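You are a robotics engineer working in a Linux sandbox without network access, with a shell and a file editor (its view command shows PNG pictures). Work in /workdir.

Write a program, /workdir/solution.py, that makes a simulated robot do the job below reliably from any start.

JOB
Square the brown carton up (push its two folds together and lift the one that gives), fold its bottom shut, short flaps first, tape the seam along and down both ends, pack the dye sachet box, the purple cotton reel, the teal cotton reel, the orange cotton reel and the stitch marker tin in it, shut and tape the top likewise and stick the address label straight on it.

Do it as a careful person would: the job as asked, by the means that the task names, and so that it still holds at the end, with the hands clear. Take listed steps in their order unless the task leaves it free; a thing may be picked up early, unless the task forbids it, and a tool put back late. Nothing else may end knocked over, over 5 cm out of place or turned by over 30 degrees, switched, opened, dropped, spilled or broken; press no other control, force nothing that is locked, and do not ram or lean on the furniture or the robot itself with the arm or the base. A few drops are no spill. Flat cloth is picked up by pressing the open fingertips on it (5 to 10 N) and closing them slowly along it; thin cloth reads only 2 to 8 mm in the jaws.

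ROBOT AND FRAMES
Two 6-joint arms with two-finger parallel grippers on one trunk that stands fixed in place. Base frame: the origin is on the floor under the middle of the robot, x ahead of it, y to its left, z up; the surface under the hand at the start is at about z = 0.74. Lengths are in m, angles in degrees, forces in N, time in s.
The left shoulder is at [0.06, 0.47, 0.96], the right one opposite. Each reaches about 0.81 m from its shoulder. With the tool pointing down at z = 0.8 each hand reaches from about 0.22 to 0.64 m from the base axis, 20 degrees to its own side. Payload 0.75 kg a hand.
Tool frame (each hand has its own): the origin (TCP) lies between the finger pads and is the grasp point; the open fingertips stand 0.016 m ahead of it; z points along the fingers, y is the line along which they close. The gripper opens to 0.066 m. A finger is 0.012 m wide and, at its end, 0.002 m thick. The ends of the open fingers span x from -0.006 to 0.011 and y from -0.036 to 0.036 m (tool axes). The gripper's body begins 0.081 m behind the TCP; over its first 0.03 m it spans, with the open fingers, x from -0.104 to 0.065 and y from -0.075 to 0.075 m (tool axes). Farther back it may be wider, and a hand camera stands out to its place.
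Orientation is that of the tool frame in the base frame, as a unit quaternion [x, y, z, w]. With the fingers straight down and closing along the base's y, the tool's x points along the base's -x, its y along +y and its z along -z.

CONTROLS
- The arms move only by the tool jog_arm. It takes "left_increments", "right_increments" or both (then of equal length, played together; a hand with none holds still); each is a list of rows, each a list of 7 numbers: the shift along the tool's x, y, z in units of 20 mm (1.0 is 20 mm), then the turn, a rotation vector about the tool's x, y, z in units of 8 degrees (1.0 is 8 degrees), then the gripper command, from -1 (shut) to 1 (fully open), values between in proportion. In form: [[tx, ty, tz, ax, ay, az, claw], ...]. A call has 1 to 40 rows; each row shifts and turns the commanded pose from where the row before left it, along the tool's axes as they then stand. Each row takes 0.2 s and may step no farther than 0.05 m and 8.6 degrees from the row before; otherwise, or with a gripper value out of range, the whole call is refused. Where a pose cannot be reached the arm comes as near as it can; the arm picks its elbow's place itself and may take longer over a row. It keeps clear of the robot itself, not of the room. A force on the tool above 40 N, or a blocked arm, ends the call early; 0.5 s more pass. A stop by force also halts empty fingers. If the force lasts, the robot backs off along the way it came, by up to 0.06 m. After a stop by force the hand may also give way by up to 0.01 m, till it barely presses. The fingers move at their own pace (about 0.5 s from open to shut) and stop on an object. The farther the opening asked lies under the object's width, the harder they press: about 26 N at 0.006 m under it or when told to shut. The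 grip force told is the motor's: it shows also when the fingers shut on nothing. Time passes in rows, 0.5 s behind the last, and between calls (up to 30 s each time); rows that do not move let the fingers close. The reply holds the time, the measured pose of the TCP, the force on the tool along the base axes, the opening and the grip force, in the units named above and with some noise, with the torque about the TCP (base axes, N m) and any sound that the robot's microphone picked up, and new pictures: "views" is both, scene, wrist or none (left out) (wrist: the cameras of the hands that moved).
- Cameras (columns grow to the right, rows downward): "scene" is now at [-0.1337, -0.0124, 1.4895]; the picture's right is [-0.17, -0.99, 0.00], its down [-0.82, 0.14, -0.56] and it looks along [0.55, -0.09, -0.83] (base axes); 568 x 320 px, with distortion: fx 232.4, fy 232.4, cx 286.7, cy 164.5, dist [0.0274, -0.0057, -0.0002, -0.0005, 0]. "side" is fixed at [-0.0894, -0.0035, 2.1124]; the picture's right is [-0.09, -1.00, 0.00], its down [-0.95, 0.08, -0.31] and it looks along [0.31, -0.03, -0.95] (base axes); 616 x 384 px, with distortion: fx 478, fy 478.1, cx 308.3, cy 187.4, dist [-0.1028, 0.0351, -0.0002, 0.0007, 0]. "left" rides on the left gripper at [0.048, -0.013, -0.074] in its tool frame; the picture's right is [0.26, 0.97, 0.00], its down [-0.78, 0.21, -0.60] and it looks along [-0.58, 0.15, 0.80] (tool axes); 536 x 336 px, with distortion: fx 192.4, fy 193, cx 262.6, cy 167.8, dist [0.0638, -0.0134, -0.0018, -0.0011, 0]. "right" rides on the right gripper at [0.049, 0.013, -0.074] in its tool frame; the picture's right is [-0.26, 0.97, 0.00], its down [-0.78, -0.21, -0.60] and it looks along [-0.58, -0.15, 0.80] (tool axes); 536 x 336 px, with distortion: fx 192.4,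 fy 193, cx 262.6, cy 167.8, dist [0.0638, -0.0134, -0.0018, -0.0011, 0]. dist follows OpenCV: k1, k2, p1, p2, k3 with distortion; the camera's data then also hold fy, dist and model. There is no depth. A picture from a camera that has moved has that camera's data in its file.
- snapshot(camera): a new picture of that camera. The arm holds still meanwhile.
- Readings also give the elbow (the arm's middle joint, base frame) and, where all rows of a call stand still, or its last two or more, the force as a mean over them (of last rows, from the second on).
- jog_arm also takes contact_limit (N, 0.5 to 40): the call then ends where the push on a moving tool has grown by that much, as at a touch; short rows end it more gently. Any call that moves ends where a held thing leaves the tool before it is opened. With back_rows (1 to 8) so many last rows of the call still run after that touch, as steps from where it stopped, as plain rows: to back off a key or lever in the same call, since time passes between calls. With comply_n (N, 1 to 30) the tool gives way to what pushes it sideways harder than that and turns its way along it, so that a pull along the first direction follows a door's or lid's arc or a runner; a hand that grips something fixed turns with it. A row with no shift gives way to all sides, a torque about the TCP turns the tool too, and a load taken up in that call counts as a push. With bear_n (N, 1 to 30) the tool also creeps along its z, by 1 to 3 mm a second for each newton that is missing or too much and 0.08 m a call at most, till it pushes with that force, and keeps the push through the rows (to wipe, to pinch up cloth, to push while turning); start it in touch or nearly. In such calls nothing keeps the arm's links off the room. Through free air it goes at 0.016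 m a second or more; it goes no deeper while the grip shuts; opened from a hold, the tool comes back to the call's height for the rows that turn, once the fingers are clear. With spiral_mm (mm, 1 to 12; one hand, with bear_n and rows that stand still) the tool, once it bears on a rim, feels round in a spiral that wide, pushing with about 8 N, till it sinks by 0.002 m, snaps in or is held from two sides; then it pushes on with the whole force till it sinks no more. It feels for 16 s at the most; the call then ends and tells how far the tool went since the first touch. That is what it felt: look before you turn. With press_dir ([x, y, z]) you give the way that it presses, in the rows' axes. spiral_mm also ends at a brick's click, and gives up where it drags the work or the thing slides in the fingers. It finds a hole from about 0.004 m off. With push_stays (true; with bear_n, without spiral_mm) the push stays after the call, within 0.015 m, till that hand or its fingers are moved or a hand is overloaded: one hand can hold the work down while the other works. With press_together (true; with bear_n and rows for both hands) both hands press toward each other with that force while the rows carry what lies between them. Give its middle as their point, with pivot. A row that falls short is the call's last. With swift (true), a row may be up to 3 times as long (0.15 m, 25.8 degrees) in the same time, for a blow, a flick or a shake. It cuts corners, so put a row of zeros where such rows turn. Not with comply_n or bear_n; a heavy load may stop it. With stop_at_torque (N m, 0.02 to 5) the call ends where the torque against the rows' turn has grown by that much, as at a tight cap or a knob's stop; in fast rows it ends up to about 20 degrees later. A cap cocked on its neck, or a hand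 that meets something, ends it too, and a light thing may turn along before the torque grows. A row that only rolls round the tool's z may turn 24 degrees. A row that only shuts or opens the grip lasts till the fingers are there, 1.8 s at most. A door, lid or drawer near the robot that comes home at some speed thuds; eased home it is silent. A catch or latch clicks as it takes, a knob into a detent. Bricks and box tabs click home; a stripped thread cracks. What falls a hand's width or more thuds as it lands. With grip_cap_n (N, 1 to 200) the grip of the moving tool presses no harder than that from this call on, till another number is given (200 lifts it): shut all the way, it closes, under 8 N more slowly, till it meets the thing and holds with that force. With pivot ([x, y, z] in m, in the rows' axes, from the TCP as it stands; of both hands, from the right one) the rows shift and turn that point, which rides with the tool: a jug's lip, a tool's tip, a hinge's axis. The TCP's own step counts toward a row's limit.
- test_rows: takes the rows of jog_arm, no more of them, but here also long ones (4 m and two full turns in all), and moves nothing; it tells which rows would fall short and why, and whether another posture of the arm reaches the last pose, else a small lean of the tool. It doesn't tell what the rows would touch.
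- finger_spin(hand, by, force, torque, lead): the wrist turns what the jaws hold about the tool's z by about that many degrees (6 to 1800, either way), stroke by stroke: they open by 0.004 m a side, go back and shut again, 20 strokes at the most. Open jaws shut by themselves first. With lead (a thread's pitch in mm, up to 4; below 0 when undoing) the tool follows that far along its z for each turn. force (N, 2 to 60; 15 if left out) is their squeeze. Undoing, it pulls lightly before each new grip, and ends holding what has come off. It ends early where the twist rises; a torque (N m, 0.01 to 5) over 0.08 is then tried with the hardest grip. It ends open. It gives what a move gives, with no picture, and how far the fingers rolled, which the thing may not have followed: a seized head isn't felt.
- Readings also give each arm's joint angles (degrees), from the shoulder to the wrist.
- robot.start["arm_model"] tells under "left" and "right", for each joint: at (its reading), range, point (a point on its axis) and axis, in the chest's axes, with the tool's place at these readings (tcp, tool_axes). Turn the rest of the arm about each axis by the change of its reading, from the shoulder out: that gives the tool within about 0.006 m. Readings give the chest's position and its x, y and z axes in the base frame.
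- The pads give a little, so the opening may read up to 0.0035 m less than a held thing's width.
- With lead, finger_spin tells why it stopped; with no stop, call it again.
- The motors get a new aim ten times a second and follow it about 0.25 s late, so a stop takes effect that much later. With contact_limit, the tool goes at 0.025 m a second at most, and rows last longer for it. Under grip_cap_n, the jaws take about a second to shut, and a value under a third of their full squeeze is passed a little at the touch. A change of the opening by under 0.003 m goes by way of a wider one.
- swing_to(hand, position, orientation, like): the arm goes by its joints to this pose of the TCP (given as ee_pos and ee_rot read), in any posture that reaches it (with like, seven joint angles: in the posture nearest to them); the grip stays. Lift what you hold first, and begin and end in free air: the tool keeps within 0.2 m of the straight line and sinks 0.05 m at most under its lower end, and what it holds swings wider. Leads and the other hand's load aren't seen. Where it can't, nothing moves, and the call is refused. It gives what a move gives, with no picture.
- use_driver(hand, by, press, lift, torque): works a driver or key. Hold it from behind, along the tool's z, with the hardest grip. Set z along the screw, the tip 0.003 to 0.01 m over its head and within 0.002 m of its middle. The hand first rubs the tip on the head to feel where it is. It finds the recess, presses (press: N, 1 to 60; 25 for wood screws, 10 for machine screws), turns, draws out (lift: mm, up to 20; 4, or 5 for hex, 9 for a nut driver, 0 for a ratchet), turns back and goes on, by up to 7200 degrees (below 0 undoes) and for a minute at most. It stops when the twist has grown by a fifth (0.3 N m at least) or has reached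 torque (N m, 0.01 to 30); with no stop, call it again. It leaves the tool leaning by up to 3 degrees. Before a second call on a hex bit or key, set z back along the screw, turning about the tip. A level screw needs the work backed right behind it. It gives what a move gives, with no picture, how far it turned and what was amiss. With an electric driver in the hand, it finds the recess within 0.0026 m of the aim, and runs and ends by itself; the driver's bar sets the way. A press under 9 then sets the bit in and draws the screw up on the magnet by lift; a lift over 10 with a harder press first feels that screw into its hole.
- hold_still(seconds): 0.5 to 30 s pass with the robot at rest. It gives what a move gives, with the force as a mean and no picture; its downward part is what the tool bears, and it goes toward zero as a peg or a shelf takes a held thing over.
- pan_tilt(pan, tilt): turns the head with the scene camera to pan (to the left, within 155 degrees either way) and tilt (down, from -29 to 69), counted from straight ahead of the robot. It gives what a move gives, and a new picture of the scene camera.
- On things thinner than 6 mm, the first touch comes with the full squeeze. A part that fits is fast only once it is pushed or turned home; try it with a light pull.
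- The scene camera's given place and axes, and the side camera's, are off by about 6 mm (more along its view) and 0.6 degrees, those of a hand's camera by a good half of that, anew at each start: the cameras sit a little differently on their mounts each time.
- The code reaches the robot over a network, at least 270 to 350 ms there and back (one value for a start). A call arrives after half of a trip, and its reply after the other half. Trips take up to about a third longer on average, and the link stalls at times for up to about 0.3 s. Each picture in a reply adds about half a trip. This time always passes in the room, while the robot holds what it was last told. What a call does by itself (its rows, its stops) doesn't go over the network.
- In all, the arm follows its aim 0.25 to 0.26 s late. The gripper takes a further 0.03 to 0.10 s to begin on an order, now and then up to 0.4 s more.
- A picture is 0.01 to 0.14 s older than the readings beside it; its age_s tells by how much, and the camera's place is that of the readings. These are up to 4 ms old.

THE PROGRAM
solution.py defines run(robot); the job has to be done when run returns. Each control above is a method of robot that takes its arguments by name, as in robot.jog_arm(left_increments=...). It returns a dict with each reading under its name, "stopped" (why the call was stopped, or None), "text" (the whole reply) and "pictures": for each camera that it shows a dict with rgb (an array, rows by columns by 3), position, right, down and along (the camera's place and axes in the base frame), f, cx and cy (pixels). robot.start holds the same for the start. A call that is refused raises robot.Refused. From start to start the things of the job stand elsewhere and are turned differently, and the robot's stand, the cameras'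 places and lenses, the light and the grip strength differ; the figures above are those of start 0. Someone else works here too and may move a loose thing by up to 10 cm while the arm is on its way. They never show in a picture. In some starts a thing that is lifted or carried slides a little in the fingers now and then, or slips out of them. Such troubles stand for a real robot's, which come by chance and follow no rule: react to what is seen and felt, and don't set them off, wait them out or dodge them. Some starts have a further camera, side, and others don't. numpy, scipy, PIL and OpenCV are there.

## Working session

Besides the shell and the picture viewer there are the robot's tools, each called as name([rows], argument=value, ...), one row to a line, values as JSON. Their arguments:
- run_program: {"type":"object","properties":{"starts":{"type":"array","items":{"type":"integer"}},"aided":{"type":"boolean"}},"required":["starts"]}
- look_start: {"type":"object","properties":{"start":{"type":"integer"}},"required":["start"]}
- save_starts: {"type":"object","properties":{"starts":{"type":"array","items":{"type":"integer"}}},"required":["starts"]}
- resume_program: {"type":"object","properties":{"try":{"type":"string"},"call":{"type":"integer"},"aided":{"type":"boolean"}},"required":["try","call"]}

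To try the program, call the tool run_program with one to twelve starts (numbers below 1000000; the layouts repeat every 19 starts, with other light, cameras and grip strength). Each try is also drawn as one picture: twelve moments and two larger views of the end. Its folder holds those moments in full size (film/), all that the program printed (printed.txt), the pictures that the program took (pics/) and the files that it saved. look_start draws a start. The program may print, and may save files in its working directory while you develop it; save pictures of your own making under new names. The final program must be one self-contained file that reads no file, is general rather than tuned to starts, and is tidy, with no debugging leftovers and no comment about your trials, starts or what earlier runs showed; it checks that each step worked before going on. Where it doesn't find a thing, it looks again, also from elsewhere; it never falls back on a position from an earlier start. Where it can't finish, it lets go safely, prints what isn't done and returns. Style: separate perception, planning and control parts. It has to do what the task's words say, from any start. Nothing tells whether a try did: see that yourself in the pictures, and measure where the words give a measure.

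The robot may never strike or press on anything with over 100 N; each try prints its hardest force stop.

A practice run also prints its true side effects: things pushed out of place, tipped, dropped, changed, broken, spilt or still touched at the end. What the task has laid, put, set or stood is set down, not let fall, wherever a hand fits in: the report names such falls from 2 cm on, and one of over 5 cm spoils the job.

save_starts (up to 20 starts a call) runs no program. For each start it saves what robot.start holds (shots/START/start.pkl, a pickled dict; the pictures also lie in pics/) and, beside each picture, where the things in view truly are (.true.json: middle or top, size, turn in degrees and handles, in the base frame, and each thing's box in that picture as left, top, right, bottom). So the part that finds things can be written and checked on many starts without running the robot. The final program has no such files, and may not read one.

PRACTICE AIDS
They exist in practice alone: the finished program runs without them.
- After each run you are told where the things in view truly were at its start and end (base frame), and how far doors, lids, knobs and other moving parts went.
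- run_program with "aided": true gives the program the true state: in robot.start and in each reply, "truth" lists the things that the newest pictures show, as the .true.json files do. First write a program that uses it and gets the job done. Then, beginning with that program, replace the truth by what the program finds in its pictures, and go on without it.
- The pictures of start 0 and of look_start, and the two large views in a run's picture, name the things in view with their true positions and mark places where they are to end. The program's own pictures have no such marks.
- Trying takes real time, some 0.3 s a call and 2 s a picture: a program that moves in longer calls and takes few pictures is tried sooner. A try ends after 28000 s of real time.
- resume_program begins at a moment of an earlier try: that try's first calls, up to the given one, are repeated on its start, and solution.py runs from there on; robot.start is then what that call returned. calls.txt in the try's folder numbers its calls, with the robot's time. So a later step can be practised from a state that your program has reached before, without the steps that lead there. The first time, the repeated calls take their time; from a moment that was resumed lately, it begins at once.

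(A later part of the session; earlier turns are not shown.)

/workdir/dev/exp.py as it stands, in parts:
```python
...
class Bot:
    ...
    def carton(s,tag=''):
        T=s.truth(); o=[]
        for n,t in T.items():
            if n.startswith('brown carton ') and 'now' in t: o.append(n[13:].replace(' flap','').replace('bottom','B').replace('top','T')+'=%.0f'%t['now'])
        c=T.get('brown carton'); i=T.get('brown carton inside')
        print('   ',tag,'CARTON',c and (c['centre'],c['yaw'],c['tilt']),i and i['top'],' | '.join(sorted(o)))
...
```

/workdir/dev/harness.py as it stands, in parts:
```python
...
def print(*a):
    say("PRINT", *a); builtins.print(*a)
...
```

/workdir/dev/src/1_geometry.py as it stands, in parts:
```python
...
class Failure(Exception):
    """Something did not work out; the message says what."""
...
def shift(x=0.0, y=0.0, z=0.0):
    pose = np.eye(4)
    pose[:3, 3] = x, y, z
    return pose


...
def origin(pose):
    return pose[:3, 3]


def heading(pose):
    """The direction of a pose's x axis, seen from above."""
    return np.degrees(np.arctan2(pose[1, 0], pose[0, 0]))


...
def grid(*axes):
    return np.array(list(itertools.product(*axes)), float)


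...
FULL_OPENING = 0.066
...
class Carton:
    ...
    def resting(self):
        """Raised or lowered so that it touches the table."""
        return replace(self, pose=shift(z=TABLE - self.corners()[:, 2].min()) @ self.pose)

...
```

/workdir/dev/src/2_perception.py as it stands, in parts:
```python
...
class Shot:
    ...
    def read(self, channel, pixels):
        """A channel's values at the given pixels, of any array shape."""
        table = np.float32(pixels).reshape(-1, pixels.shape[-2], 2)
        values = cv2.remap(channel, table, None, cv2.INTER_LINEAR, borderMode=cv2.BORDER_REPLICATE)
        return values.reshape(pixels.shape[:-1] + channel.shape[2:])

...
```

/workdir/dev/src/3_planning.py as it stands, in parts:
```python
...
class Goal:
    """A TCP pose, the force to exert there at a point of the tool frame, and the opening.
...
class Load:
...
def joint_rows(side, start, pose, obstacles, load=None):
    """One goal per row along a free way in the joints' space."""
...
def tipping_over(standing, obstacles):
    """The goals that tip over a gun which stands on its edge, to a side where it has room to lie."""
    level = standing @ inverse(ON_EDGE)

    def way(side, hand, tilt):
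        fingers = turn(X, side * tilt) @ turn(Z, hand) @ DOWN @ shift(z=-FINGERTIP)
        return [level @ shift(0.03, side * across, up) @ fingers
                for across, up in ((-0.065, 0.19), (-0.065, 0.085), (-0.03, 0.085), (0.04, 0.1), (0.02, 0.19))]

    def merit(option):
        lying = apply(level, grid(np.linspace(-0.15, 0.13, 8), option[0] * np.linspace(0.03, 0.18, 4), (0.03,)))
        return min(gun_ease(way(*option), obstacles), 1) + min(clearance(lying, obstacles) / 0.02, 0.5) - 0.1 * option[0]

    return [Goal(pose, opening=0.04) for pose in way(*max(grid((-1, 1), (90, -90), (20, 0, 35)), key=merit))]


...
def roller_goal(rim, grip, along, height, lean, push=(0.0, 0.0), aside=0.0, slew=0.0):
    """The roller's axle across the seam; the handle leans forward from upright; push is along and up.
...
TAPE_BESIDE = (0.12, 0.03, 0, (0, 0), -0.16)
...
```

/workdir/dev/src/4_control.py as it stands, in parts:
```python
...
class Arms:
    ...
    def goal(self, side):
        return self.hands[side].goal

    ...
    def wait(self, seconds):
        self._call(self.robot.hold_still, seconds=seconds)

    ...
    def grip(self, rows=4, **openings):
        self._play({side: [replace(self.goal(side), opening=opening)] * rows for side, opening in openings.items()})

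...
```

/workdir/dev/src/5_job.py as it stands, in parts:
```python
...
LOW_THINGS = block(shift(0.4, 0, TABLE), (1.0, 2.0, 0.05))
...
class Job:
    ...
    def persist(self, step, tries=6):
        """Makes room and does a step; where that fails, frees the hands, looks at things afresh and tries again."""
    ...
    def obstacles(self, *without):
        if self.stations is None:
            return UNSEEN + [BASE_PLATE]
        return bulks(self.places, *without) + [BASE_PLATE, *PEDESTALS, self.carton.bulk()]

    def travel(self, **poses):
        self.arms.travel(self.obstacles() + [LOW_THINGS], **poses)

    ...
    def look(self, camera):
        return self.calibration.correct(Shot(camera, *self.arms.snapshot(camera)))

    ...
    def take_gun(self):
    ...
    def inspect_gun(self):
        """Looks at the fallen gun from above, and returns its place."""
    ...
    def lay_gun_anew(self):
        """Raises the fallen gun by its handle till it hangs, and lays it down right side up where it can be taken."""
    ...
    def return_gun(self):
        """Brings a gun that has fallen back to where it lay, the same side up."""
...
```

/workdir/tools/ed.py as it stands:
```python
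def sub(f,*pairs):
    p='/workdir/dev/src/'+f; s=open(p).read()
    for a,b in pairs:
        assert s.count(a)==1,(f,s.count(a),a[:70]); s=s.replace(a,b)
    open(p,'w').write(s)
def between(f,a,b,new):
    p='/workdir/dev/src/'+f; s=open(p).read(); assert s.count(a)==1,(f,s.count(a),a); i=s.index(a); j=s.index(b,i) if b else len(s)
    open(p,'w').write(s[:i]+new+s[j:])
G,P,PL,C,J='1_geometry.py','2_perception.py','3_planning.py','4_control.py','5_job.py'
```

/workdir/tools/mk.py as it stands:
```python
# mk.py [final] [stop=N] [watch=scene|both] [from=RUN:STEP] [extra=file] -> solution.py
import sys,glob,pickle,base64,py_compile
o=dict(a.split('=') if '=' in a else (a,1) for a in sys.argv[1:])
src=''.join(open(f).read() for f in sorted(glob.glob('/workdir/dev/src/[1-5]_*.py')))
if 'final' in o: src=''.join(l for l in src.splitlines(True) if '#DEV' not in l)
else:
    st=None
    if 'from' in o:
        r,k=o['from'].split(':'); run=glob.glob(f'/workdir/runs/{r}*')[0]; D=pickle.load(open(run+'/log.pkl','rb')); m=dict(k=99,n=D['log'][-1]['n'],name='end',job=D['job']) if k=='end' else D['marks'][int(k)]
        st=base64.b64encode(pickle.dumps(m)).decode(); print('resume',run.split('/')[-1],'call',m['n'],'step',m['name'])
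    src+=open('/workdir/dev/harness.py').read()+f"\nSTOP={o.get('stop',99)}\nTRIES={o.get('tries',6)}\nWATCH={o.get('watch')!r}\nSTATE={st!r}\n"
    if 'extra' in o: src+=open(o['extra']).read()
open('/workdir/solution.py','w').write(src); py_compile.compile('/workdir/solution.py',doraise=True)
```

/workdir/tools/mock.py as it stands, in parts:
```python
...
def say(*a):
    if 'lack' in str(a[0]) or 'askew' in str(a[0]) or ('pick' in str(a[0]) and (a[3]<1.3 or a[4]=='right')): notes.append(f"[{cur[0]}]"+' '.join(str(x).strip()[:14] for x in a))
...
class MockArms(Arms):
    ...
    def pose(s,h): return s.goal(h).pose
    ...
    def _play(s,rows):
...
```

```bash
cd /workdir; cut -c1-150 runs/114_start228/log.txt | grep -v "lane\|confirm\|TRUE"; python3 - <<'E'
import pickle
L=pickle.load(open('/workdir/runs/114_start228/log.pkl','rb'))['log']; last=None
for e in L:
    for t in e['r'].get('truth',[]):
        if t['name']=='red tape gun' and (t['centre'],t['yaw'],t['tilt'])!=last: last=(t['centre'],t['yaw'],t['tilt']); print(e['n'],last)
E
```

```text
PRINT Trying again: injected.
   @ step:2843
294 t669 look_at:2296 jog_ | l [0.303 0.582 1.061] e[3 2 1] r0.2 | r [ 0.299 -0.58   1.061] e[-1  0  1] r0.5
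   carton [ 0.3396 -0.1029  0.8665] -37.1 85.9 [45. 98. 48. 98.]
    tape gun ([0.469, -0.452], 117) 0.21 0.27 0.56
    tape gun ([0.473, -0.448], 114) 0.2 0.34 1.03
307 t707 approach:2155 jog_ | r [ 0.499 -0.402  0.947] e[0 2 2] r0.4 o0.0395
308 t709 approach:2156 jog_ | r [ 0.5   -0.402  0.843] e[1 2 3] r0.6 o0.0395
309 t710 approach:2157 jog_ | r [ 0.498 -0.403  0.838] e[-1  1 -2] r0.3 o0.0395
310 t718 return_gun:2604 jog_ | r [ 0.422 -0.438  0.945] e[0 0 0] r0.3 o0.0395
    tape gun ([0.413, -0.478], 129) 0.04 0.04 0.59
317 t738 approach:2155 jog_ | r [ 0.428 -0.427  0.949] e[2 2 4] r0.6 o0.0395
318 t740 approach:2156 jog_ | r [ 0.428 -0.425  0.842] e[2 3 2] r0.3 o0.0395
319 t742 approach:2157 jog_ | r [ 0.426 -0.428  0.839] e[ 0  0 -1] r0.3 o0.0395
320 t749 return_gun:2604 jog_ | r [ 0.357 -0.483  0.943] e[-3 -1 -2] r0.5 o0.0395
    tape gun ([0.353, -0.518], 144) 0.17 0.24 0.79
327 t766 approach:2155 jog_ | r [ 0.269 -0.58   0.945] e[-1  1  0] r0.6 o0.0395
328 t769 approach:2156 jog_ | r [ 0.271 -0.579  0.841] e[1 2 1] r0.8 o0.0395
329 t770 approach:2157 jog_ | r [ 0.27  -0.581  0.839] e[ 0  1 -1] r0.2 o0.0395
330 t778 return_gun:2604 jog_ | r [ 0.321 -0.513  0.945] e[ 1 -1  0] r0.6 o0.0395
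    tape gun ([0.455, -0.435], 120) 0.42 0.51 0.54
337 t796 approach:2155 jog_ | r [ 0.476 -0.386  0.947] e[0 2 2] r0.5 o0.0395
338 t799 approach:2156 jog_ | r [ 0.478 -0.386  0.844] e[2 2 4] r0.6 o0.0395
339 t800 approach:2157 jog_ | r [ 0.477 -0.387  0.84 ] e[ 1  1 -1] r0.2 o0.0395
340 t807 return_gun:2604 jog_ | r [ 0.401 -0.43   0.942] e[-1  1 -3] r0.2 o0.0395
    tape gun ([0.426, -0.466], 120) 0.67 0.36 0.33
    tape gun ([0.427, -0.467], 118) 0.74
348 t826 take_gun:2542 jog_ | r [ 0.468 -0.504  0.812] e[0 3 1] r0.7 o0.0395
    tape gun ([0.426, -0.466], 118) 0.73
350 t828 take_gun:2546 jog_ | r [ 0.468 -0.505  0.777] e[0 2 1] r0.7 o0.0395
351 t830 take_gun:2548 jog_ | r [ 0.469 -0.505  0.754] e[0 2 1] r0.6 o0.0395
352 t831 take_gun:2548 jog_ | r [ 0.469 -0.505  0.755] e[0 2 1] r0.8 o0.0395
353 t832 take_gun:2548 jog_ | r [ 0.468 -0.505  0.755] e[0 2 1] r0.5 o0.0395
354 t833 take_gun:2548 jog_ | r [ 0.469 -0.505  0.757] e[0 2 3] r0.7 o0.0398
      touch r -0.1
355 t834 take_gun:2549 jog_ | r [ 0.471 -0.506  0.764] e[3 1 3] r0.9 o0.0395
356 t836 take:2309 jog_ | r [ 0.47  -0.506  0.765] e[2 1 4] r0.8 o0.0216
357 t841 take:2315 jog_ | r [ 0.468 -0.506  0.932] e[0 1 1] r0.6 o0.0216
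359 t849 set_down:2321 jog_ | r [ 0.453 -0.614  0.791] e[10 -1 18] r2.9 o0.0216
360 t851 set_down:2323 jog_ | r [ 0.458 -0.615  0.785] e[15 -2 24] r4.1 o0.0213
361 t852 set_down:2326 jog_ | r [ 0.448 -0.612  0.763] e[5 2 2] r0.9
362 t855 put_back:2333 jog_ | r [ 0.483 -0.605  0.912] e[0 1 1] r0.7
    tape gun ([0.499, -0.588], 12) 0.85
AFTER ([0.508, -0.588, 0.769], 11.0, 0) home [ 0.494 -0.587] 10
292 ([0.458, -0.478, 0.789], 117.0, 90)
299 ([0.456, -0.478, 0.789], 116.0, 90)
310 ([0.404, -0.505, 0.789], 129.0, 90)
320 ([0.354, -0.55, 0.789], 142.0, 90)
330 ([0.429, -0.463, 0.769], 119.0, 0)
357 ([0.427, -0.462, 0.93], 119.0, 7)
358 ([0.503, -0.583, 0.929], 11.0, 7)
359 ([0.504, -0.587, 0.769], 11.0, 0)
360 ([0.508, -0.588, 0.769], 11.0, 0)
```

```bash
cd /workdir && python3 - <<'E'
exec(open('tools/ed.py').read())
sub(PL,("""    return [Goal(pose, opening=0.04) for pose in way(*max(grid((-1, 1), (90, -90), (20, 0, 35)), key=merit))]
""","""    *push, away = way(*max(grid((-1, 1), (90, -90), (20, 0, 35)), key=merit))
    return [Goal(pose, opening=0.04) for pose in push + [away]] + [Goal(away, opening=FULL_OPENING)]
"""))
E
grep -n -B14 -A22 "passed its limit" runs/113_start229/log.txt | grep -v "lane\|confirm\|TRUE" | cut -c1-200 | head -60
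```

```text
111-   carton [ 0.3345 -0.0346  0.7456] -90.7 2.0 [0. 0. 0. 0.]
112-162 t330 approach:2126 jog_ | l [0.338 0.169 0.815] e[ 1 -1 -2] r0.4 | r [ 0.332 -0.244  0.817] e[0 1 0] r0.2
113-163 t332 approach:2127 jog_ | l [0.34  0.169 0.765] e[ 3 -1 -1] r0.7 | r [ 0.332 -0.244  0.767] e[1 0 1] r0.3
114-164 t333 approach:2128 jog_ | l [0.338 0.169 0.769] e[ 1 -1  3] r0.4
115-165 t334 approach:2128 jog_ | l [0.335 0.173 0.764] e[-2  3 -2] r0.5
116-166 t335 approach:2128 jog_ | l [0.335 0.172 0.764] e[-2  1 -3] r0.4
117-      before in 0.998 around 0.00
118-168 t337 square:2426 jog_ | l [0.338 0.17  0.757] e[1 0 0] r0.3 | r [ 0.332 -0.245  0.757] e[ 1 -1  0] r0.2
119-169 t338 square:2426 jog_ | l [0.338 0.17  0.757] e[1 0 0] r0.5 | r [ 0.332 -0.245  0.758] e[ 0 -1  1] r0.3
120-170 t339 square:2426 jog_ | l [0.338 0.17  0.758] e[1 0 1] r0.4 | r [ 0.332 -0.245  0.758] e[ 0 -1  1] r0.3
121-171 t340 square:2426 jog_ | l [0.338 0.17  0.76 ] e[ 1 -1  3] r0.8 | r [ 0.332 -0.245  0.76 ] e[ 0 -1  3] r0.3
122-      touch l -0.2 r -0.8
123-172 t344 square:2427 jog_ | l [0.338 0.17  0.757] e[1 0 0] r0.3 F[-7 17  6] T0.42 | r [ 0.332 -0.214  0.759] e[0 0 0] r0.5 F[ -7 -16   4] T0.09
124-173 t351 square:2428 jog_ | l [0.343 0.187 0.758] e[   6   80 -145] r55.1 F[-3  2  0] T0.21 | r [ 0.346 -0.186  0.867] e[  12 -120  -33] r13.1 F[ 6  3 -2] T0.23
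125:    TEXT stopped in row 31 (right hand): the force on the tool passed its limit at 40 N (the readings are from after the stop); the commanded pose is now the measured one
126-174 t352 square:2428 swin | l [0.343 0.187 0.757] e[0 0 0] r0.2
127-175 t353 square:2428 swin | r [ 0.345 -0.187  0.866] e[ 0 -1 -1] r0.3
128:PRINT Trying again: stopped in row 31 (right hand): the force on the tool passed its limit at 40 N (the readings are from after the stop).
129-   @ erect:2453 square:2428 move:1954
130-176 t354 let_go:2139 jog_ | l [0.343 0.186 0.758] e[1 0 0] r0.3
131-177 t357 let_go:2143 jog_ | l [0.343 0.194 0.849] e[ 0 -1 -1] r0.2
132-180 t366 look_at:2267 jog_ | l [0.302 0.583 1.062] e[2 3 2] r0.2 | r [ 0.301 -0.58   1.06 ] e[1 0 0] r0.4
136-   carton [ 0.3292 -0.0138  0.7645] -89.6 16.7 [0. 0. 0. 0.]
137-    orange cotton reel None 0.06
138-185 t375 look_at:2267 jog_ | l [0.288 0.172 0.969] e[-2 -1 -1] r0.1 | r [ 0.293 -0.112  0.972] e[3 1 2] r0.2
140-   carton [ 0.343  -0.0154  0.7543] -89.1 8.7 [0. 0. 0. 0.]
141-    address label None 0.10
142-192 t388 approach:2126 jog_ | r [ 0.359 -0.01   0.858] e[1 3 3] r0.5 o0.0000
143-193 t390 approach:2127 jog_ | r [ 0.356 -0.012  0.786] e[-2  1  3] r0.3 o0.0000
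144-194 t391 approach:2128 jog_ | r [ 0.359 -0.013  0.781] e[ 1 -1 -2] r0.3 o0.0000
145-195 t392 approach:2128 jog_ | r [ 0.356 -0.013  0.787] e[-2  0  4] r0.1 o0.0000
146-196 t394 approach:2128 jog_ | r [ 0.36  -0.012  0.781] e[ 2  0 -2] r0.3 o0.0000
147-      before in 0.990 around 0.00
148-198 t396 drag:2404 jog_ | r [ 0.361 -0.011  0.767] e[ 3  1 -1] r0.6 o0.0000
149-199 t397 drag:2404 jog_ | r [ 0.361 -0.012  0.769] e[3 1 1] r0.6 o0.0000
150-200 t398 drag:2404 jog_ | r [ 0.361 -0.011  0.771] e[4 2 3] r0.8 o0.0000
```

```bash
cd /workdir && cat > dev/x_both.py <<'E'
def _true_gun(job):
    T={}
    for c in ("right","scene"):
        job.look(c); T.update({t["name"]:t for t in job.arms.robot.last.get("truth",[])})
    g=T.get("red tape gun"); return g and (g["centre"],g["yaw"],g["tilt"])
def extra(job):
    arms=job.arms; rng=np.random.default_rng(int(origin(job.carton.pose)[0]*1e7)); done=[]; say("== 19 extra (call 0)")
    def anew():
        if done: return
        done.append(1); job.inspect_gun(); job.lay_gun_anew(); say("ANEW",_true_gun(job)); job.return_gun()
    def drop():
        if done: return
        done.append(1); job.take_gun(); top=arms.goal("right").pose
        beside=shift(0.02,-0.06,0)@roller_goal(replace(job.carton,pose=job.stations.top).resting().rim, job.gun_grip, *TAPE_BESIDE).pose
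        job.travel(right=beside)
        rows=joint_rows("right",arms.goal("right"),top,job.obstacles()+[LOW_THINGS],arms.hands["right"].load)
        share=rng.uniform(0.3,0.8); arms._play({"right":rows[:int(share*len(rows))+1]}); job.gun_returns=8
        with suppress(Failure): arms.grip(right=0.04)
        arms.grip(right=0.0); arms.wait(1)
        say("DROP",round(share,2),origin(arms.pose("right")).round(2),_true_gun(job))
        raise Failure("injected")
    job.persist(anew if rng.random()<0.5 else drop); say("AFTER",_true_gun(job),"home",origin(job.gun_home)[:2].round(3),round(heading(job.gun_home)))
E
cat tools/mocks.sh; timeout 500 bash tools/mocks.sh 2>&1 | tail -22 | cut -c1-170; python3 tools/mk.py extra=dev/x_both.py
```

```text
cd /workdir; timeout 570 python3 tools/mock.py 0 1 2 3 4 5 6 7 8 9 > /tmp/m1.txt 2>&1 &
timeout 570 python3 tools/mock.py 10 11 12 13 14 15 16 17 18 > /tmp/m2.txt 2>&1; wait; cat /tmp/m1.txt /tmp/m2.txt
0 rows 3088 20s [1]pick stitch marker  -45 1.2 right; [1]slack 0.0 0.0; [5]slack 0.0 0.0; [15]askew 0 [ 0.36 -0.09] True | 
1 rows 3006 21s [1]slack 0.0 0.0; [5]slack 0.0 0.0; [15]askew 0 [ 0.36 -0.11] True | 
2 rows 3034 20s [1]slack 0.0 0.0; [5]slack 0.0 0.0; [15]askew 0 [ 0.36 -0.11] True | 1l:add=5
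3 rows 3280 21s [1]pick stitch marker  0 4 right; [1]slack 0.0 0.0; [5]slack 0.0 0.0; [15]askew -10 [ 0.36 -0.17] False; [15]askew -10 [ 0.36 -0.17] True | 1l:add=5 17l:h
4 rows 2984 18s [1]slack 0.0 0.0; [5]slack 0.0 0.0; [15]askew 0 [ 0.36 -0.11] True | 
5 rows 3293 22s [1]slack 0.0 0.0; [5]slack 0.0 0.0; [15]askew 0 [ 0.36 -0.17] False; [15]askew 0 [ 0.36 -0.17] True | 17l:hand=2
6 rows 3049 21s [1]slack 0.0 0.0; [5]slack 0.0 0.0; [15]askew 0 [ 0.34 -0.15] False; [15]askew 0 [ 0.34 -0.15] True | 5r:lea=6 17l:hand=3
7 rows 2921 21s [1]slack 0.0 0.0; [5]slack 0.0 0.0; [15]askew 0 [ 0.36 -0.11] True | 
8 rows 2914 21s [1]slack 0.0 0.0; [5]slack 0.0 0.0; [15]askew 0 [ 0.36 -0.11] True | 
9 rows 2872 20s [1]slack 0.0 0.0; [5]slack 0.0 0.0; [15]askew 0 [ 0.36 -0.11] True | 1l:add=5
10 rows 3030 19s [1]slack 0.0 0.0; [5]slack 0.0 0.0; [15]askew -10 [ 0.36 -0.11] True | 
11 rows 3021 17s [1]slack 0.0 0.0; [5]slack 0.0 0.0; [15]askew 0 [ 0.34 -0.09] True | 
12 rows 3118 21s [1]slack 0.0 0.0; [5]slack 0.0 0.0; [15]askew 0 [ 0.36 -0.11] False; [15]askew 0 [ 0.36 -0.11] True | 
13 rows 3182 18s [1]slack 0.0 0.0; [5]slack 0.0 0.0; [15]askew -40 [ 0.38 -0.19] False; [15]askew -40 [ 0.38 -0.19] True | 17l:hand=-0
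14 rows 3010 19s [1]slack 0.0 0.0; [5]slack 0.0 0.0; [15]askew 0 [ 0.36 -0.11] True | 
15 rows 2804 18s [1]slack 0.0 0.0; [5]slack 0.0 0.0; [15]askew 0 [ 0.36 -0.11] True | 
16 rows 3192 19s [1]slack 0.0 0.0; [5]slack 0.0 0.0; [15]askew -40 [ 0.34 -0.19] False; [15]askew -40 [ 0.34 -0.19] True | 5r:lea=6 17l:hand=3
17 rows 2906 19s [1]slack 0.0 0.0; [5]slack 0.0 0.0; [8]pick purple cotton  -20 0.9 left; [15]askew 0 [ 0.36 -0.11] True | 8l:q=1
18 rows 3091 27s [1]slack 0.0 0.0; [5]slack 0.0 0.0; [15]askew 0 [ 0.34 -0.09] True | 
```

run_program(starts=[247,248,249,250,252,253,256,258,259,260,261,263], aided=true)

```text
start 247: the program ran to its end; ended at 1265 s after 545 calls; force stops 0; side effects: none; picture: runs/115_start247/film.png
truly, at the start (base frame, m): brown carton middle [0.423, -0.14, 0.742], turned -93.0 degrees; dye sachet box middle [0.375, 0.277, 0.755], turned 152.0 degrees; brown carton inside top [0.378, -0.138, 0.818], turned -93.0 degrees; purple cotton reel middle [0.33, 0.113, 0.761], turned -58.0 degrees; teal cotton reel middle [0.291, 0.198, 0.761], turned 88.0 degrees; orange cotton reel middle [0.391, 0.032, 0.761], turned 100.0 degrees; stitch marker tin middle [0.533, 0.047, 0.753], turned 99.0 degrees; address label middle [0.478, 0.156, 0.815], turned -92.0 degrees; label feeder middle [0.504, 0.155, 0.777], turned -92.0 degrees; brown carton left bottom flap middle [0.34, -0.1, 0.748], turned to 0.0 degrees (shut 90.0, open 0.0); brown carton front bottom flap middle [0.334, -0.135, 0.742], turned to 0.0 degrees (shut 90.0, open 0.0); brown carton left wall middle [0.425, -0.105, 0.748], turned to 2.0 degrees (shut 90.0, open 0.0); brown carton back bottom flap middle [0.326, -0.285, 0.751], turned to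 0.0 degrees (shut 90.0, open 0.0); brown carton back wall middle [0.415, -0.29, 0.751], turned to 178.0 degrees (shut 90.0, open 0.0); brown carton left top flap middle [0.51, -0.11, 0.748], turned to 0.0 degrees (shut 90.0, open 0.0); brown carton front top flap middle [0.512, -0.145, 0.742], turned to 0.0 degrees (shut 90.0, open 0.0)
truly, at the end (base frame, m): brown carton middle [0.398, -0.04, 0.792], turned -33.0 degrees; dye sachet box middle [0.318, -0.117, 0.761], turned 57.0 degrees; brown carton inside top [0.356, -0.104, 0.748], turned -33.0 degrees; purple cotton reel middle [0.355, -0.146, 0.766], turned -73.0 degrees; teal cotton reel middle [0.383, -0.105, 0.767], turned -91.0 degrees; orange cotton reel middle [0.36, -0.051, 0.767], turned -155.0 degrees; stitch marker tin middle [0.369, -0.079, 0.801], turned 6.0 degrees; address label middle [0.375, -0.079, 0.845], turned -123.0 degrees; red tape gun middle [0.502, -0.586, 0.769], turned 9.0 degrees; leaflet middle [0.649, -0.241, 0.873], turned -90.0 degrees
truly, parts that move: brown carton left bottom flap turns from 90 (shut) to 0 (open) degrees: 0 at the start, 0 to 172 on the way, 89.8 at the end; brown carton front bottom flap turns from 90 (shut) to 0 (open) degrees: 0 at the start, -1.2 to 90.7 on the way, 90.1 at the end; brown carton left wall turns from 90 (shut) to 0 (open) degrees: 2 at the start, 2 to 135 on the way, 87.5 at the end; brown carton back bottom flap turns from 90 (shut) to 0 (open) degrees: 0 at the start, 0 to 90.7 on the way, 90.1 at the end; brown carton back wall turns from 90 (shut) to 0 (open) degrees: 178 at the start, 45 to 178 on the way, 92.5 at the end; brown carton left top flap turns from 90 (shut) to 0 (open) degrees: 0 at the start, 0 to 172 on the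 way, 103.6 at the end; brown carton front top flap turns from 90 (shut) to 0 (open) degrees: 0 at the start, -73.6 to 90.7 on the way, 90.7 at the end; brown carton back top flap turns from 90 (shut) to 0 (open) degrees: 0 at the start, -80 to 90.7 on the way, 90.6 at the end
Trying again: stopped in row 18 (right hand): the held thing left the tool.

start 248: the program ran to its end; ended at 1362 s after 582 calls; force stops 1, the hardest at 40 N; side effects: none; picture: runs/115_start248/film.png
truly, at the start (base frame, m): dye sachet box middle [0.361, 0.315, 0.755], turned 94.0 degrees; brown carton inside top [0.265, -0.034, 0.818], turned -99.0 degrees; purple cotton reel middle [0.276, 0.151, 0.761], turned -111.0 degrees; teal cotton reel middle [0.248, 0.369, 0.761], turned 143.0 degrees; orange cotton reel middle [0.364, 0.137, 0.761], turned 84.0 degrees; stitch marker tin middle [0.268, 0.247, 0.753], turned 105.0 degrees; address label middle [0.476, 0.234, 0.815], turned -94.0 degrees; label feeder middle [0.502, 0.232, 0.777], turned -94.0 degrees; brown carton left wall middle [0.315, -0.006, 0.748], turned to 2.0 degrees (shut 90.0, open 0.0); brown carton left bottom flap middle [0.231, 0.007, 0.748], turned to 0.0 degrees (shut 90.0, open 0.0); brown carton front bottom flap middle [0.222, -0.028, 0.742], turned to 0.0 degrees (shut 90.0, open 0.0); brown carton left top flap middle [0.399, -0.019, 0.748], turned to 0.0 degrees (shut 90.0, open 0.0); brown carton front top flap middle [0.397, -0.054, 0.742], turned to 0.0 degrees (shut 90.0, open 0.0); brown carton back wall middle [0.287, -0.189, 0.751], turned to 178.0 degrees (shut 90.0, open 0.0); brown carton back bottom flap middle [0.199, -0.176, 0.751], turned to 0.0 degrees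 (shut 90.0, open 0.0); brown carton back top flap middle [0.374, -0.203, 0.751], turned to 0.0 degrees (shut 90.0, open 0.0)
truly, at the end (base frame, m): brown carton middle [0.394, -0.041, 0.792], turned -34.0 degrees; dye sachet box middle [0.318, -0.113, 0.761], turned 56.0 degrees; purple cotton reel middle [0.352, -0.155, 0.767], turned 172.0 degrees; teal cotton reel middle [0.382, -0.105, 0.767], turned -32.0 degrees; orange cotton reel middle [0.367, -0.055, 0.766], turned 142.0 degrees; stitch marker tin middle [0.373, -0.082, 0.801], turned -63.0 degrees; address label middle [0.369, -0.076, 0.845], turned -123.0 degrees; red tape gun middle [0.352, -0.381, 0.769], turned 23.0 degrees; brown carton back wall middle [0.314, -0.172, 0.792], turned to 92.5 degrees (shut 90.0, open 0.0); brown carton back top flap middle [0.335, -0.14, 0.843], turned to 90.3 degrees (shut 90.0, open 0.0); brown carton right wall middle [0.447, -0.168, 0.792], turned to 87.5 degrees (shut 90.0, open 0.0); brown carton back bottom flap middle [0.335, -0.14, 0.742], turned to 90.1 degrees (shut 90.0, open 0.0); brown carton front top flap middle [0.373, -0.072, 0.843], turned to 90.7 degrees (shut 90.0, open 0.0); brown carton left top flap middle [0.292, -0.063, 0.83], turned to 103.8 degrees (shut 90.0, open 0.0); brown carton front bottom flap middle [0.373, -0.072, 0.742], turned to 90.1 degrees (shut 90.0, open 0.0); brown carton left bottom flap middle [0.293, -0.064, 0.745], turned to 89.7 degrees (shut 90.0, open 0.0)
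truly, parts that move: brown carton left wall turns from 90 (shut) to 0 (open) degrees: 2 at the start, 2 to 135 on the way, 87.5 at the end; brown carton left bottom flap turns from 90 (shut) to 0 (open) degrees: 0 at the start, 0 to 172 on the way, 89.7 at the end; brown carton front bottom flap turns from 90 (shut) to 0 (open) degrees: 0 at the start, -0.5 to 90.7 on the way, 90.1 at the end; brown carton left top flap turns from 90 (shut) to 0 (open) degrees: 0 at the start, 0 to 172 on the way, 103.8 at the end; brown carton front top flap turns from 90 (shut) to 0 (open) degrees: 0 at the start, -76.3 to 90.7 on the way, 90.7 at the end; brown carton back wall turns from 90 (shut) to 0 (open) degrees: 178 at the start, 45 to 178 on the way, 92.5 at the end; brown carton back bottom flap turns from 90 (shut) to 0 (open) degrees: 0 at the start, 0 to 90.7 on the way, 90.1 at the end; brown carton back top flap turns from 90 (shut) to 0 (open) degrees: 0 at the start, -76.5 to 90.7 on the way, 90.3 at the end
Trying again: stopped in row 31 (right hand): the force on the tool passed its limit at 40 N (the readings are from after the stop).

start 249: the program ran to its end; ended at 1266 s after 524 calls; force stops 0; side effects: none; picture: runs/115_start249/film.png
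truly, at the start (base frame, m): dye sachet box middle [0.275, 0.239, 0.755], turned -164.0 degrees; brown carton inside top [0.329, -0.109, 0.818], turned -90.0 degrees; purple cotton reel middle [0.298, 0.109, 0.761], turned 97.0 degrees; teal cotton reel middle [0.398, 0.306, 0.761], turned -82.0 degrees; orange cotton reel middle [0.381, 0.105, 0.761], turned -106.0 degrees; stitch marker tin middle [0.467, 0.058, 0.753], turned 30.0 degrees; address label middle [0.462, 0.18, 0.815], turned -90.0 degrees; label feeder middle [0.488, 0.18, 0.777], turned -90.0 degrees; brown carton left bottom flap middle [0.289, -0.074, 0.748], turned to 0.0 degrees (shut 90.0, open 0.0); brown carton front bottom flap middle [0.285, -0.109, 0.742], turned to 0.0 degrees (shut 90.0, open 0.0); brown carton left wall middle [0.374, -0.074, 0.748], turned to 2.0 degrees (shut 90.0, open 0.0); brown carton left top flap middle [0.459, -0.073, 0.748], turned to 0.0 degrees (shut 90.0, open 0.0); brown carton front top flap middle [0.463, -0.108, 0.742], turned to 0.0 degrees (shut 90.0, open 0.0); brown carton back bottom flap middle [0.286, -0.259, 0.751], turned to 0.0 degrees (shut 90.0, open 0.0); brown carton back wall middle [0.375, -0.259, 0.751], turned to 178.0 degrees (shut 90.0, open 0.0); brown carton back top flap middle [0.464, -0.258, 0.751], turned to 0.0 degrees (shut 90.0, open 0.0)
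truly, at the end (base frame, m): brown carton middle [0.399, -0.027, 0.792], turned -39.0 degrees; dye sachet box middle [0.311, -0.093, 0.761], turned -129.0 degrees; brown carton inside top [0.351, -0.087, 0.748], turned -39.0 degrees; purple cotton reel middle [0.345, -0.136, 0.767], turned 29.0 degrees; teal cotton reel middle [0.375, -0.092, 0.767], turned -21.0 degrees; orange cotton reel middle [0.366, -0.041, 0.766], turned -127.0 degrees; stitch marker tin middle [0.358, -0.078, 0.8], turned 168.0 degrees; address label middle [0.371, -0.064, 0.845], turned -129.0 degrees; red tape gun middle [0.368, -0.507, 0.769], turned 11.0 degrees; brown carton right wall middle [0.44, -0.159, 0.792], turned to 87.6 degrees (shut 90.0, open 0.0); brown carton back wall middle [0.307, -0.15, 0.792], turned to 92.4 degrees (shut 90.0, open 0.0); brown carton back top flap middle [0.331, -0.12, 0.843], turned to 90.4 degrees (shut 90.0, open 0.0); brown carton back bottom flap middle [0.331, -0.12, 0.742], turned to 90.1 degrees (shut 90.0, open 0.0)
truly, parts that move: brown carton left bottom flap turns from 90 (shut) to 0 (open) degrees: 0 at the start, 0 to 172 on the way, 89.8 at the end; brown carton front bottom flap turns from 90 (shut) to 0 (open) degrees: 0 at the start, 0 to 90.7 on the way, 90.1 at the end; brown carton left wall turns from 90 (shut) to 0 (open) degrees: 2 at the start, 2 to 135 on the way, 87.6 at the end; brown carton left top flap turns from 90 (shut) to 0 (open) degrees: 0 at the start, 0 to 172 on the way, 104 at the end; brown carton front top flap turns from 90 (shut) to 0 (open) degrees: 0 at the start, -73.3 to 90.7 on the way, 90.7 at the end; brown carton back bottom flap turns from 90 (shut) to 0 (open) degrees: 0 at the start, 0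 to 90.7 on the way, 90.1 at the end; brown carton back wall turns from 90 (shut) to 0 (open) degrees: 178 at the start, 45 to 178 on the way, 92.4 at the end; brown carton back top flap turns from 90 (shut) to 0 (open) degrees: 0 at the start, -72.9 to 90.7 on the way, 90.4 at the end

start 250: the program ran to its end; ended at 1529 s after 672 calls; force stops 0; side effects: none; picture: runs/115_start250/film.png
truly, at the start (base frame, m): brown carton middle [0.342, -0.245, 0.742], turned -90.0 degrees; dye sachet box middle [0.337, 0.106, 0.755], turned 144.0 degrees; brown carton inside top [0.297, -0.245, 0.818], turned -90.0 degrees; purple cotton reel middle [0.311, 0.19, 0.761], turned -174.0 degrees; teal cotton reel middle [0.237, 0.03, 0.761], turned -80.0 degrees; orange cotton reel middle [0.364, -0.047, 0.761], turned -165.0 degrees; stitch marker tin middle [0.432, -0.097, 0.753], turned 177.0 degrees; address label middle [0.462, 0.03, 0.815], turned -90.0 degrees; label feeder middle [0.488, 0.03, 0.777], turned -90.0 degrees; brown carton back wall middle [0.342, -0.395, 0.751], turned to 178.0 degrees (shut 90.0, open 0.0); brown carton left wall middle [0.342, -0.21, 0.748], turned to 2.0 degrees (shut 90.0, open 0.0); brown carton front top flap middle [0.431, -0.245, 0.742], turned to 0.0 degrees (shut 90.0, open 0.0); brown carton back top flap middle [0.431, -0.395, 0.751], turned to 0.0 degrees (shut 90.0, open 0.0); brown carton left top flap middle [0.427, -0.21, 0.748], turned to 0.0 degrees (shut 90.0, open 0.0); brown carton front bottom flap middle [0.253, -0.245, 0.742], turned to 0.0 degrees (shut 90.0, open 0.0); brown carton back bottom flap middle [0.253, -0.395, 0.751], turned to 0.0 degrees (shut 90.0, open 0.0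)
truly, at the end (base frame, m): brown carton middle [0.39, -0.107, 0.792], turned -31.0 degrees; dye sachet box middle [0.313, -0.185, 0.761], turned 60.0 degrees; brown carton inside top [0.35, -0.173, 0.748], turned -31.0 degrees; purple cotton reel middle [0.343, -0.226, 0.766], turned -148.0 degrees; teal cotton reel middle [0.375, -0.175, 0.767], turned 152.0 degrees; orange cotton reel middle [0.355, -0.127, 0.767], turned -25.0 degrees; stitch marker tin middle [0.364, -0.151, 0.801], turned 163.0 degrees; address label middle [0.369, -0.145, 0.845], turned -119.0 degrees; red tape gun middle [0.363, -0.645, 0.769], turned 24.0 degrees
truly, parts that move: brown carton back wall turns from 90 (shut) to 0 (open) degrees: 178 at the start, 45 to 178 on the way, 92.5 at the end; brown carton left wall turns from 90 (shut) to 0 (open) degrees: 2 at the start, 2 to 135 on the way, 87.5 at the end; brown carton front top flap turns from 90 (shut) to 0 (open) degrees: 0 at the start, -78.4 to 90.7 on the way, 90.7 at the end; brown carton back top flap turns from 90 (shut) to 0 (open) degrees: 0 at the start, -77 to 90.7 on the way, 90.7 at the end; brown carton left top flap turns from 90 (shut) to 0 (open) degrees: 0 at the start, 0 to 172 on the way, 104.8 at the end; brown carton front bottom flap turns from 90 (shut) to 0 (open) degrees: 0 at the start, 0 to 90.7 on the way, 90.1 at the end; brown carton back bottom flap turns from 90 (shut) to 0 (open) degrees: 0 at the start, 0 to 90.7 on the way, 90.1 at the end; brown carton left bottom flap turns from 90 (shut) to 0 (open) degrees: 0 at the start, 0 to 172 on the way, 89.8 at the end
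Trying again: stopped in row 7 (right hand): the held thing left the tool.
The stitch marker tin has slipped from the fingers.
Trying again: the tape does not run along the seam and down both ends.
Trying again: injected.
The tape gun has slipped from the fingers.

start 252: the program ran to its end; ended at 615 s after 282 calls; force stops 1, the hardest at 40 N; side effects: none; picture: runs/115_start252/film.png
truly, at the start (base frame, m): brown carton middle [0.266, -0.26, 0.742], turned -83.0 degrees; dye sachet box middle [0.286, 0.185, 0.755], turned -95.0 degrees; brown carton inside top [0.222, -0.266, 0.818], turned -83.0 degrees; purple cotton reel middle [0.216, -0.069, 0.761], turned -74.0 degrees; teal cotton reel middle [0.415, -0.072, 0.761], turned 74.0 degrees; orange cotton reel middle [0.32, -0.032, 0.761], turned -102.0 degrees; stitch marker tin middle [0.341, 0.087, 0.753], turned 126.0 degrees; address label middle [0.45, 0.11, 0.815], turned -65.0 degrees; brown carton back top flap middle [0.373, -0.398, 0.751], turned to 0.0 degrees (shut 90.0, open 0.0); leaflet middle [0.602, -0.318, 0.873], turned -91.0 degrees; brown carton front top flap middle [0.354, -0.249, 0.742], turned to 0.0 degrees (shut 90.0, open 0.0); brown carton left top flap middle [0.346, -0.215, 0.748], turned to 0.0 degrees (shut 90.0, open 0.0); brown carton back wall middle [0.285, -0.409, 0.751], turned to 178.0 degrees (shut 90.0, open 0.0); brown carton left wall middle [0.261, -0.225, 0.748], turned to 2.0 degrees (shut 90.0, open 0.0); brown carton back bottom flap middle [0.197, -0.42, 0.751], turned to 0.0 degrees (shut 90.0, open 0.0); brown carton front bottom flap middle [0.178, -0.272, 0.742], turned to 0.0 degrees (shut 90.0, open 0.0)
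truly, at the end (base frame, m): brown carton middle [0.238, -0.036, 0.876], turned -92.0 degrees; dye sachet box middle [0.286, 0.185, 0.755], turned -95.0 degrees; brown carton inside top [0.314, -0.043, 0.921], turned -92.0 degrees; purple cotton reel middle [0.389, 0.219, 0.761], turned 62.0 degrees; teal cotton reel middle [0.566, 0.205, 0.761], turned 44.0 degrees; orange cotton reel middle [0.464, 0.236, 0.761], turned -118.0 degrees; stitch marker tin middle [0.346, 0.091, 0.753], turned 126.0 degrees; address label middle [0.45, 0.11, 0.815], turned -65.0 degrees; brown carton right bottom flap middle [0.312, -0.135, 0.94], turned to 47.2 degrees (shut 90.0, open 0.0); brown carton left bottom flap middle [0.317, 0.054, 0.971], turned to 7.1 degrees (shut 90.0, open 0.0); brown carton left wall middle [0.319, 0.067, 0.887], turned to 86.0 degrees (shut 90.0, open 0.0); brown carton right wall middle [0.31, -0.155, 0.865], turned to 86.0 degrees (shut 90.0, open 0.0); brown carton back bottom flap middle [0.39, -0.061, 0.965], turned to -1.5 degrees (shut 90.0, open 0.0); brown carton left top flap middle [0.32, 0.08, 0.803], turned to -6.8 degrees (shut 90.0, open 0.0); brown carton front bottom flap middle [0.237, -0.045, 0.965], turned to 0.7 degrees (shut 90.0, open 0.0); brown carton back wall middle [0.39, -0.052, 0.876], turned to 94.0 degrees (shut 90.0, open 0.0)
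truly, parts that move: brown carton back top flap turns from 90 (shut) to 0 (open) degrees: 0 at the start, 0 to 0 on the way, 0 at the end; brown carton front top flap turns from 90 (shut) to 0 (open) degrees: 0 at the start, 0 to 0.2 on the way, 0.2 at the end; brown carton left top flap turns from 90 (shut) to 0 (open) degrees: 0 at the start, -14.5 to 0.8 on the way, -6.8 at the end; brown carton back wall turns from 90 (shut) to 0 (open) degrees: 178 at the start, 45 to 178 on the way, 94 at the end; brown carton left wall turns from 90 (shut) to 0 (open) degrees: 2 at the start, 2 to 135 on the way, 86 at the end; brown carton back bottom flap turns from 90 (shut) to 0 (open) degrees: 0 at the start, -1.5 to 0 on the way, -1.5 at the end; brown carton front bottom flap turns from 90 (shut) to 0 (open) degrees: 0 at the start, 0 to 0.7 on the way, 0.7 at the end; brown carton left bottom flap turns from 90 (shut) to 0 (open) degrees: 0 at the start, 0 to 18.4 on the way, 7.1 at the end
Trying again: the carton is not to be seen as it should be.
Trying again: the carton is not to be seen as it should be.
Trying again: stopped in row 17 (right hand): the force on the tool passed its limit at 40 N (the readings are from after the stop).
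Trying again: the carton is not where it was.
Trying again: the carton is not where it was.
Trying again: the carton is not where it was.
Trying again: the carton is not where it was.

start 253: the program ran to its end; ended at 1270 s after 552 calls; force stops 0; side effects: none; picture: runs/115_start253/film.png
truly, at the start (base frame, m): dye sachet box middle [0.313, 0.285, 0.755], turned -116.0 degrees; brown carton inside top [0.254, -0.166, 0.818], turned -92.0 degrees; purple cotton reel middle [0.429, 0.284, 0.761], turned -66.0 degrees; teal cotton reel middle [0.257, 0.033, 0.761], turned 114.0 degrees; orange cotton reel middle [0.341, 0.02, 0.761], turned 35.0 degrees; stitch marker tin middle [0.298, 0.162, 0.753], turned 166.0 degrees; address label middle [0.47, 0.099, 0.815], turned -81.0 degrees; label feeder middle [0.496, 0.103, 0.777], turned -81.0 degrees; brown carton left top flap middle [0.385, -0.136, 0.748], turned to 0.0 degrees (shut 90.0, open 0.0); brown carton front top flap middle [0.387, -0.172, 0.742], turned to 0.0 degrees (shut 90.0, open 0.0); brown carton left wall middle [0.3, -0.133, 0.748], turned to 2.0 degrees (shut 90.0, open 0.0); brown carton back top flap middle [0.382, -0.321, 0.751], turned to 0.0 degrees (shut 90.0, open 0.0); leaflet middle [0.601, -0.2, 0.873], turned -86.0 degrees; brown carton back wall middle [0.293, -0.318, 0.751], turned to 178.0 degrees (shut 90.0, open 0.0); brown carton left bottom flap middle [0.215, -0.13, 0.748], turned to 0.0 degrees (shut 90.0, open 0.0); brown carton front bottom flap middle [0.21, -0.165, 0.742], turned to 0.0 degrees (shut 90.0, open 0.0)
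truly, at the end (base frame, m): brown carton middle [0.411, -0.12, 0.792], turned -43.0 degrees; dye sachet box middle [0.321, -0.179, 0.761], turned -134.0 degrees; brown carton inside top [0.358, -0.176, 0.748], turned -43.0 degrees; purple cotton reel middle [0.35, -0.227, 0.767], turned -123.0 degrees; teal cotton reel middle [0.383, -0.182, 0.766], turned 137.0 degrees; orange cotton reel middle [0.376, -0.129, 0.767], turned -176.0 degrees; stitch marker tin middle [0.378, -0.157, 0.801], turned -102.0 degrees; address label middle [0.382, -0.159, 0.845], turned -134.0 degrees; red tape gun middle [0.417, -0.588, 0.769], turned -2.0 degrees; brown carton right wall middle [0.442, -0.255, 0.792], turned to 87.5 degrees (shut 90.0, open 0.0); brown carton back wall middle [0.31, -0.236, 0.792], turned to 92.5 degrees (shut 90.0, open 0.0); brown carton back top flap middle [0.336, -0.209, 0.843], turned to 90.5 degrees (shut 90.0, open 0.0); brown carton back bottom flap middle [0.336, -0.209, 0.742], turned to 90.0 degrees (shut 90.0, open 0.0)
truly, parts that move: brown carton left top flap turns from 90 (shut) to 0 (open) degrees: 0 at the start, 0 to 172 on the way, 104.4 at the end; brown carton front top flap turns from 90 (shut) to 0 (open) degrees: 0 at the start, -76.3 to 90.7 on the way, 90.7 at the end; brown carton left wall turns from 90 (shut) to 0 (open) degrees: 2 at the start, 2 to 135 on the way, 87.5 at the end; brown carton back top flap turns from 90 (shut) to 0 (open) degrees: 0 at the start, -79.6 to 90.7 on the way, 90.5 at the end; brown carton back wall turns from 90 (shut) to 0 (open) degrees: 178 at the start, 45 to 178 on the way, 92.5 at the end; brown carton left bottom flap turns from 90 (shut) to 0 (open) degrees: 0 at the start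, 0 to 172 on the way, 89.7 at the end; brown carton front bottom flap turns from 90 (shut) to 0 (open) degrees: 0 at the start, -1.1 to 90.7 on the way, 90 at the end; brown carton back bottom flap turns from 90 (shut) to 0 (open) degrees: 0 at the start, 0 to 90.7 on the way, 90 at the end
Trying again: the orange cotton reel is not where it was.
Trying again: injected.
Trying again: stopped in row 6 (right hand): the held thing left the tool.
The tape gun has slipped from the fingers.

start 256: the program ran to its end; ended at 669 s after 288 calls; force stops 0; side effects: none; picture: runs/115_start256/film.png
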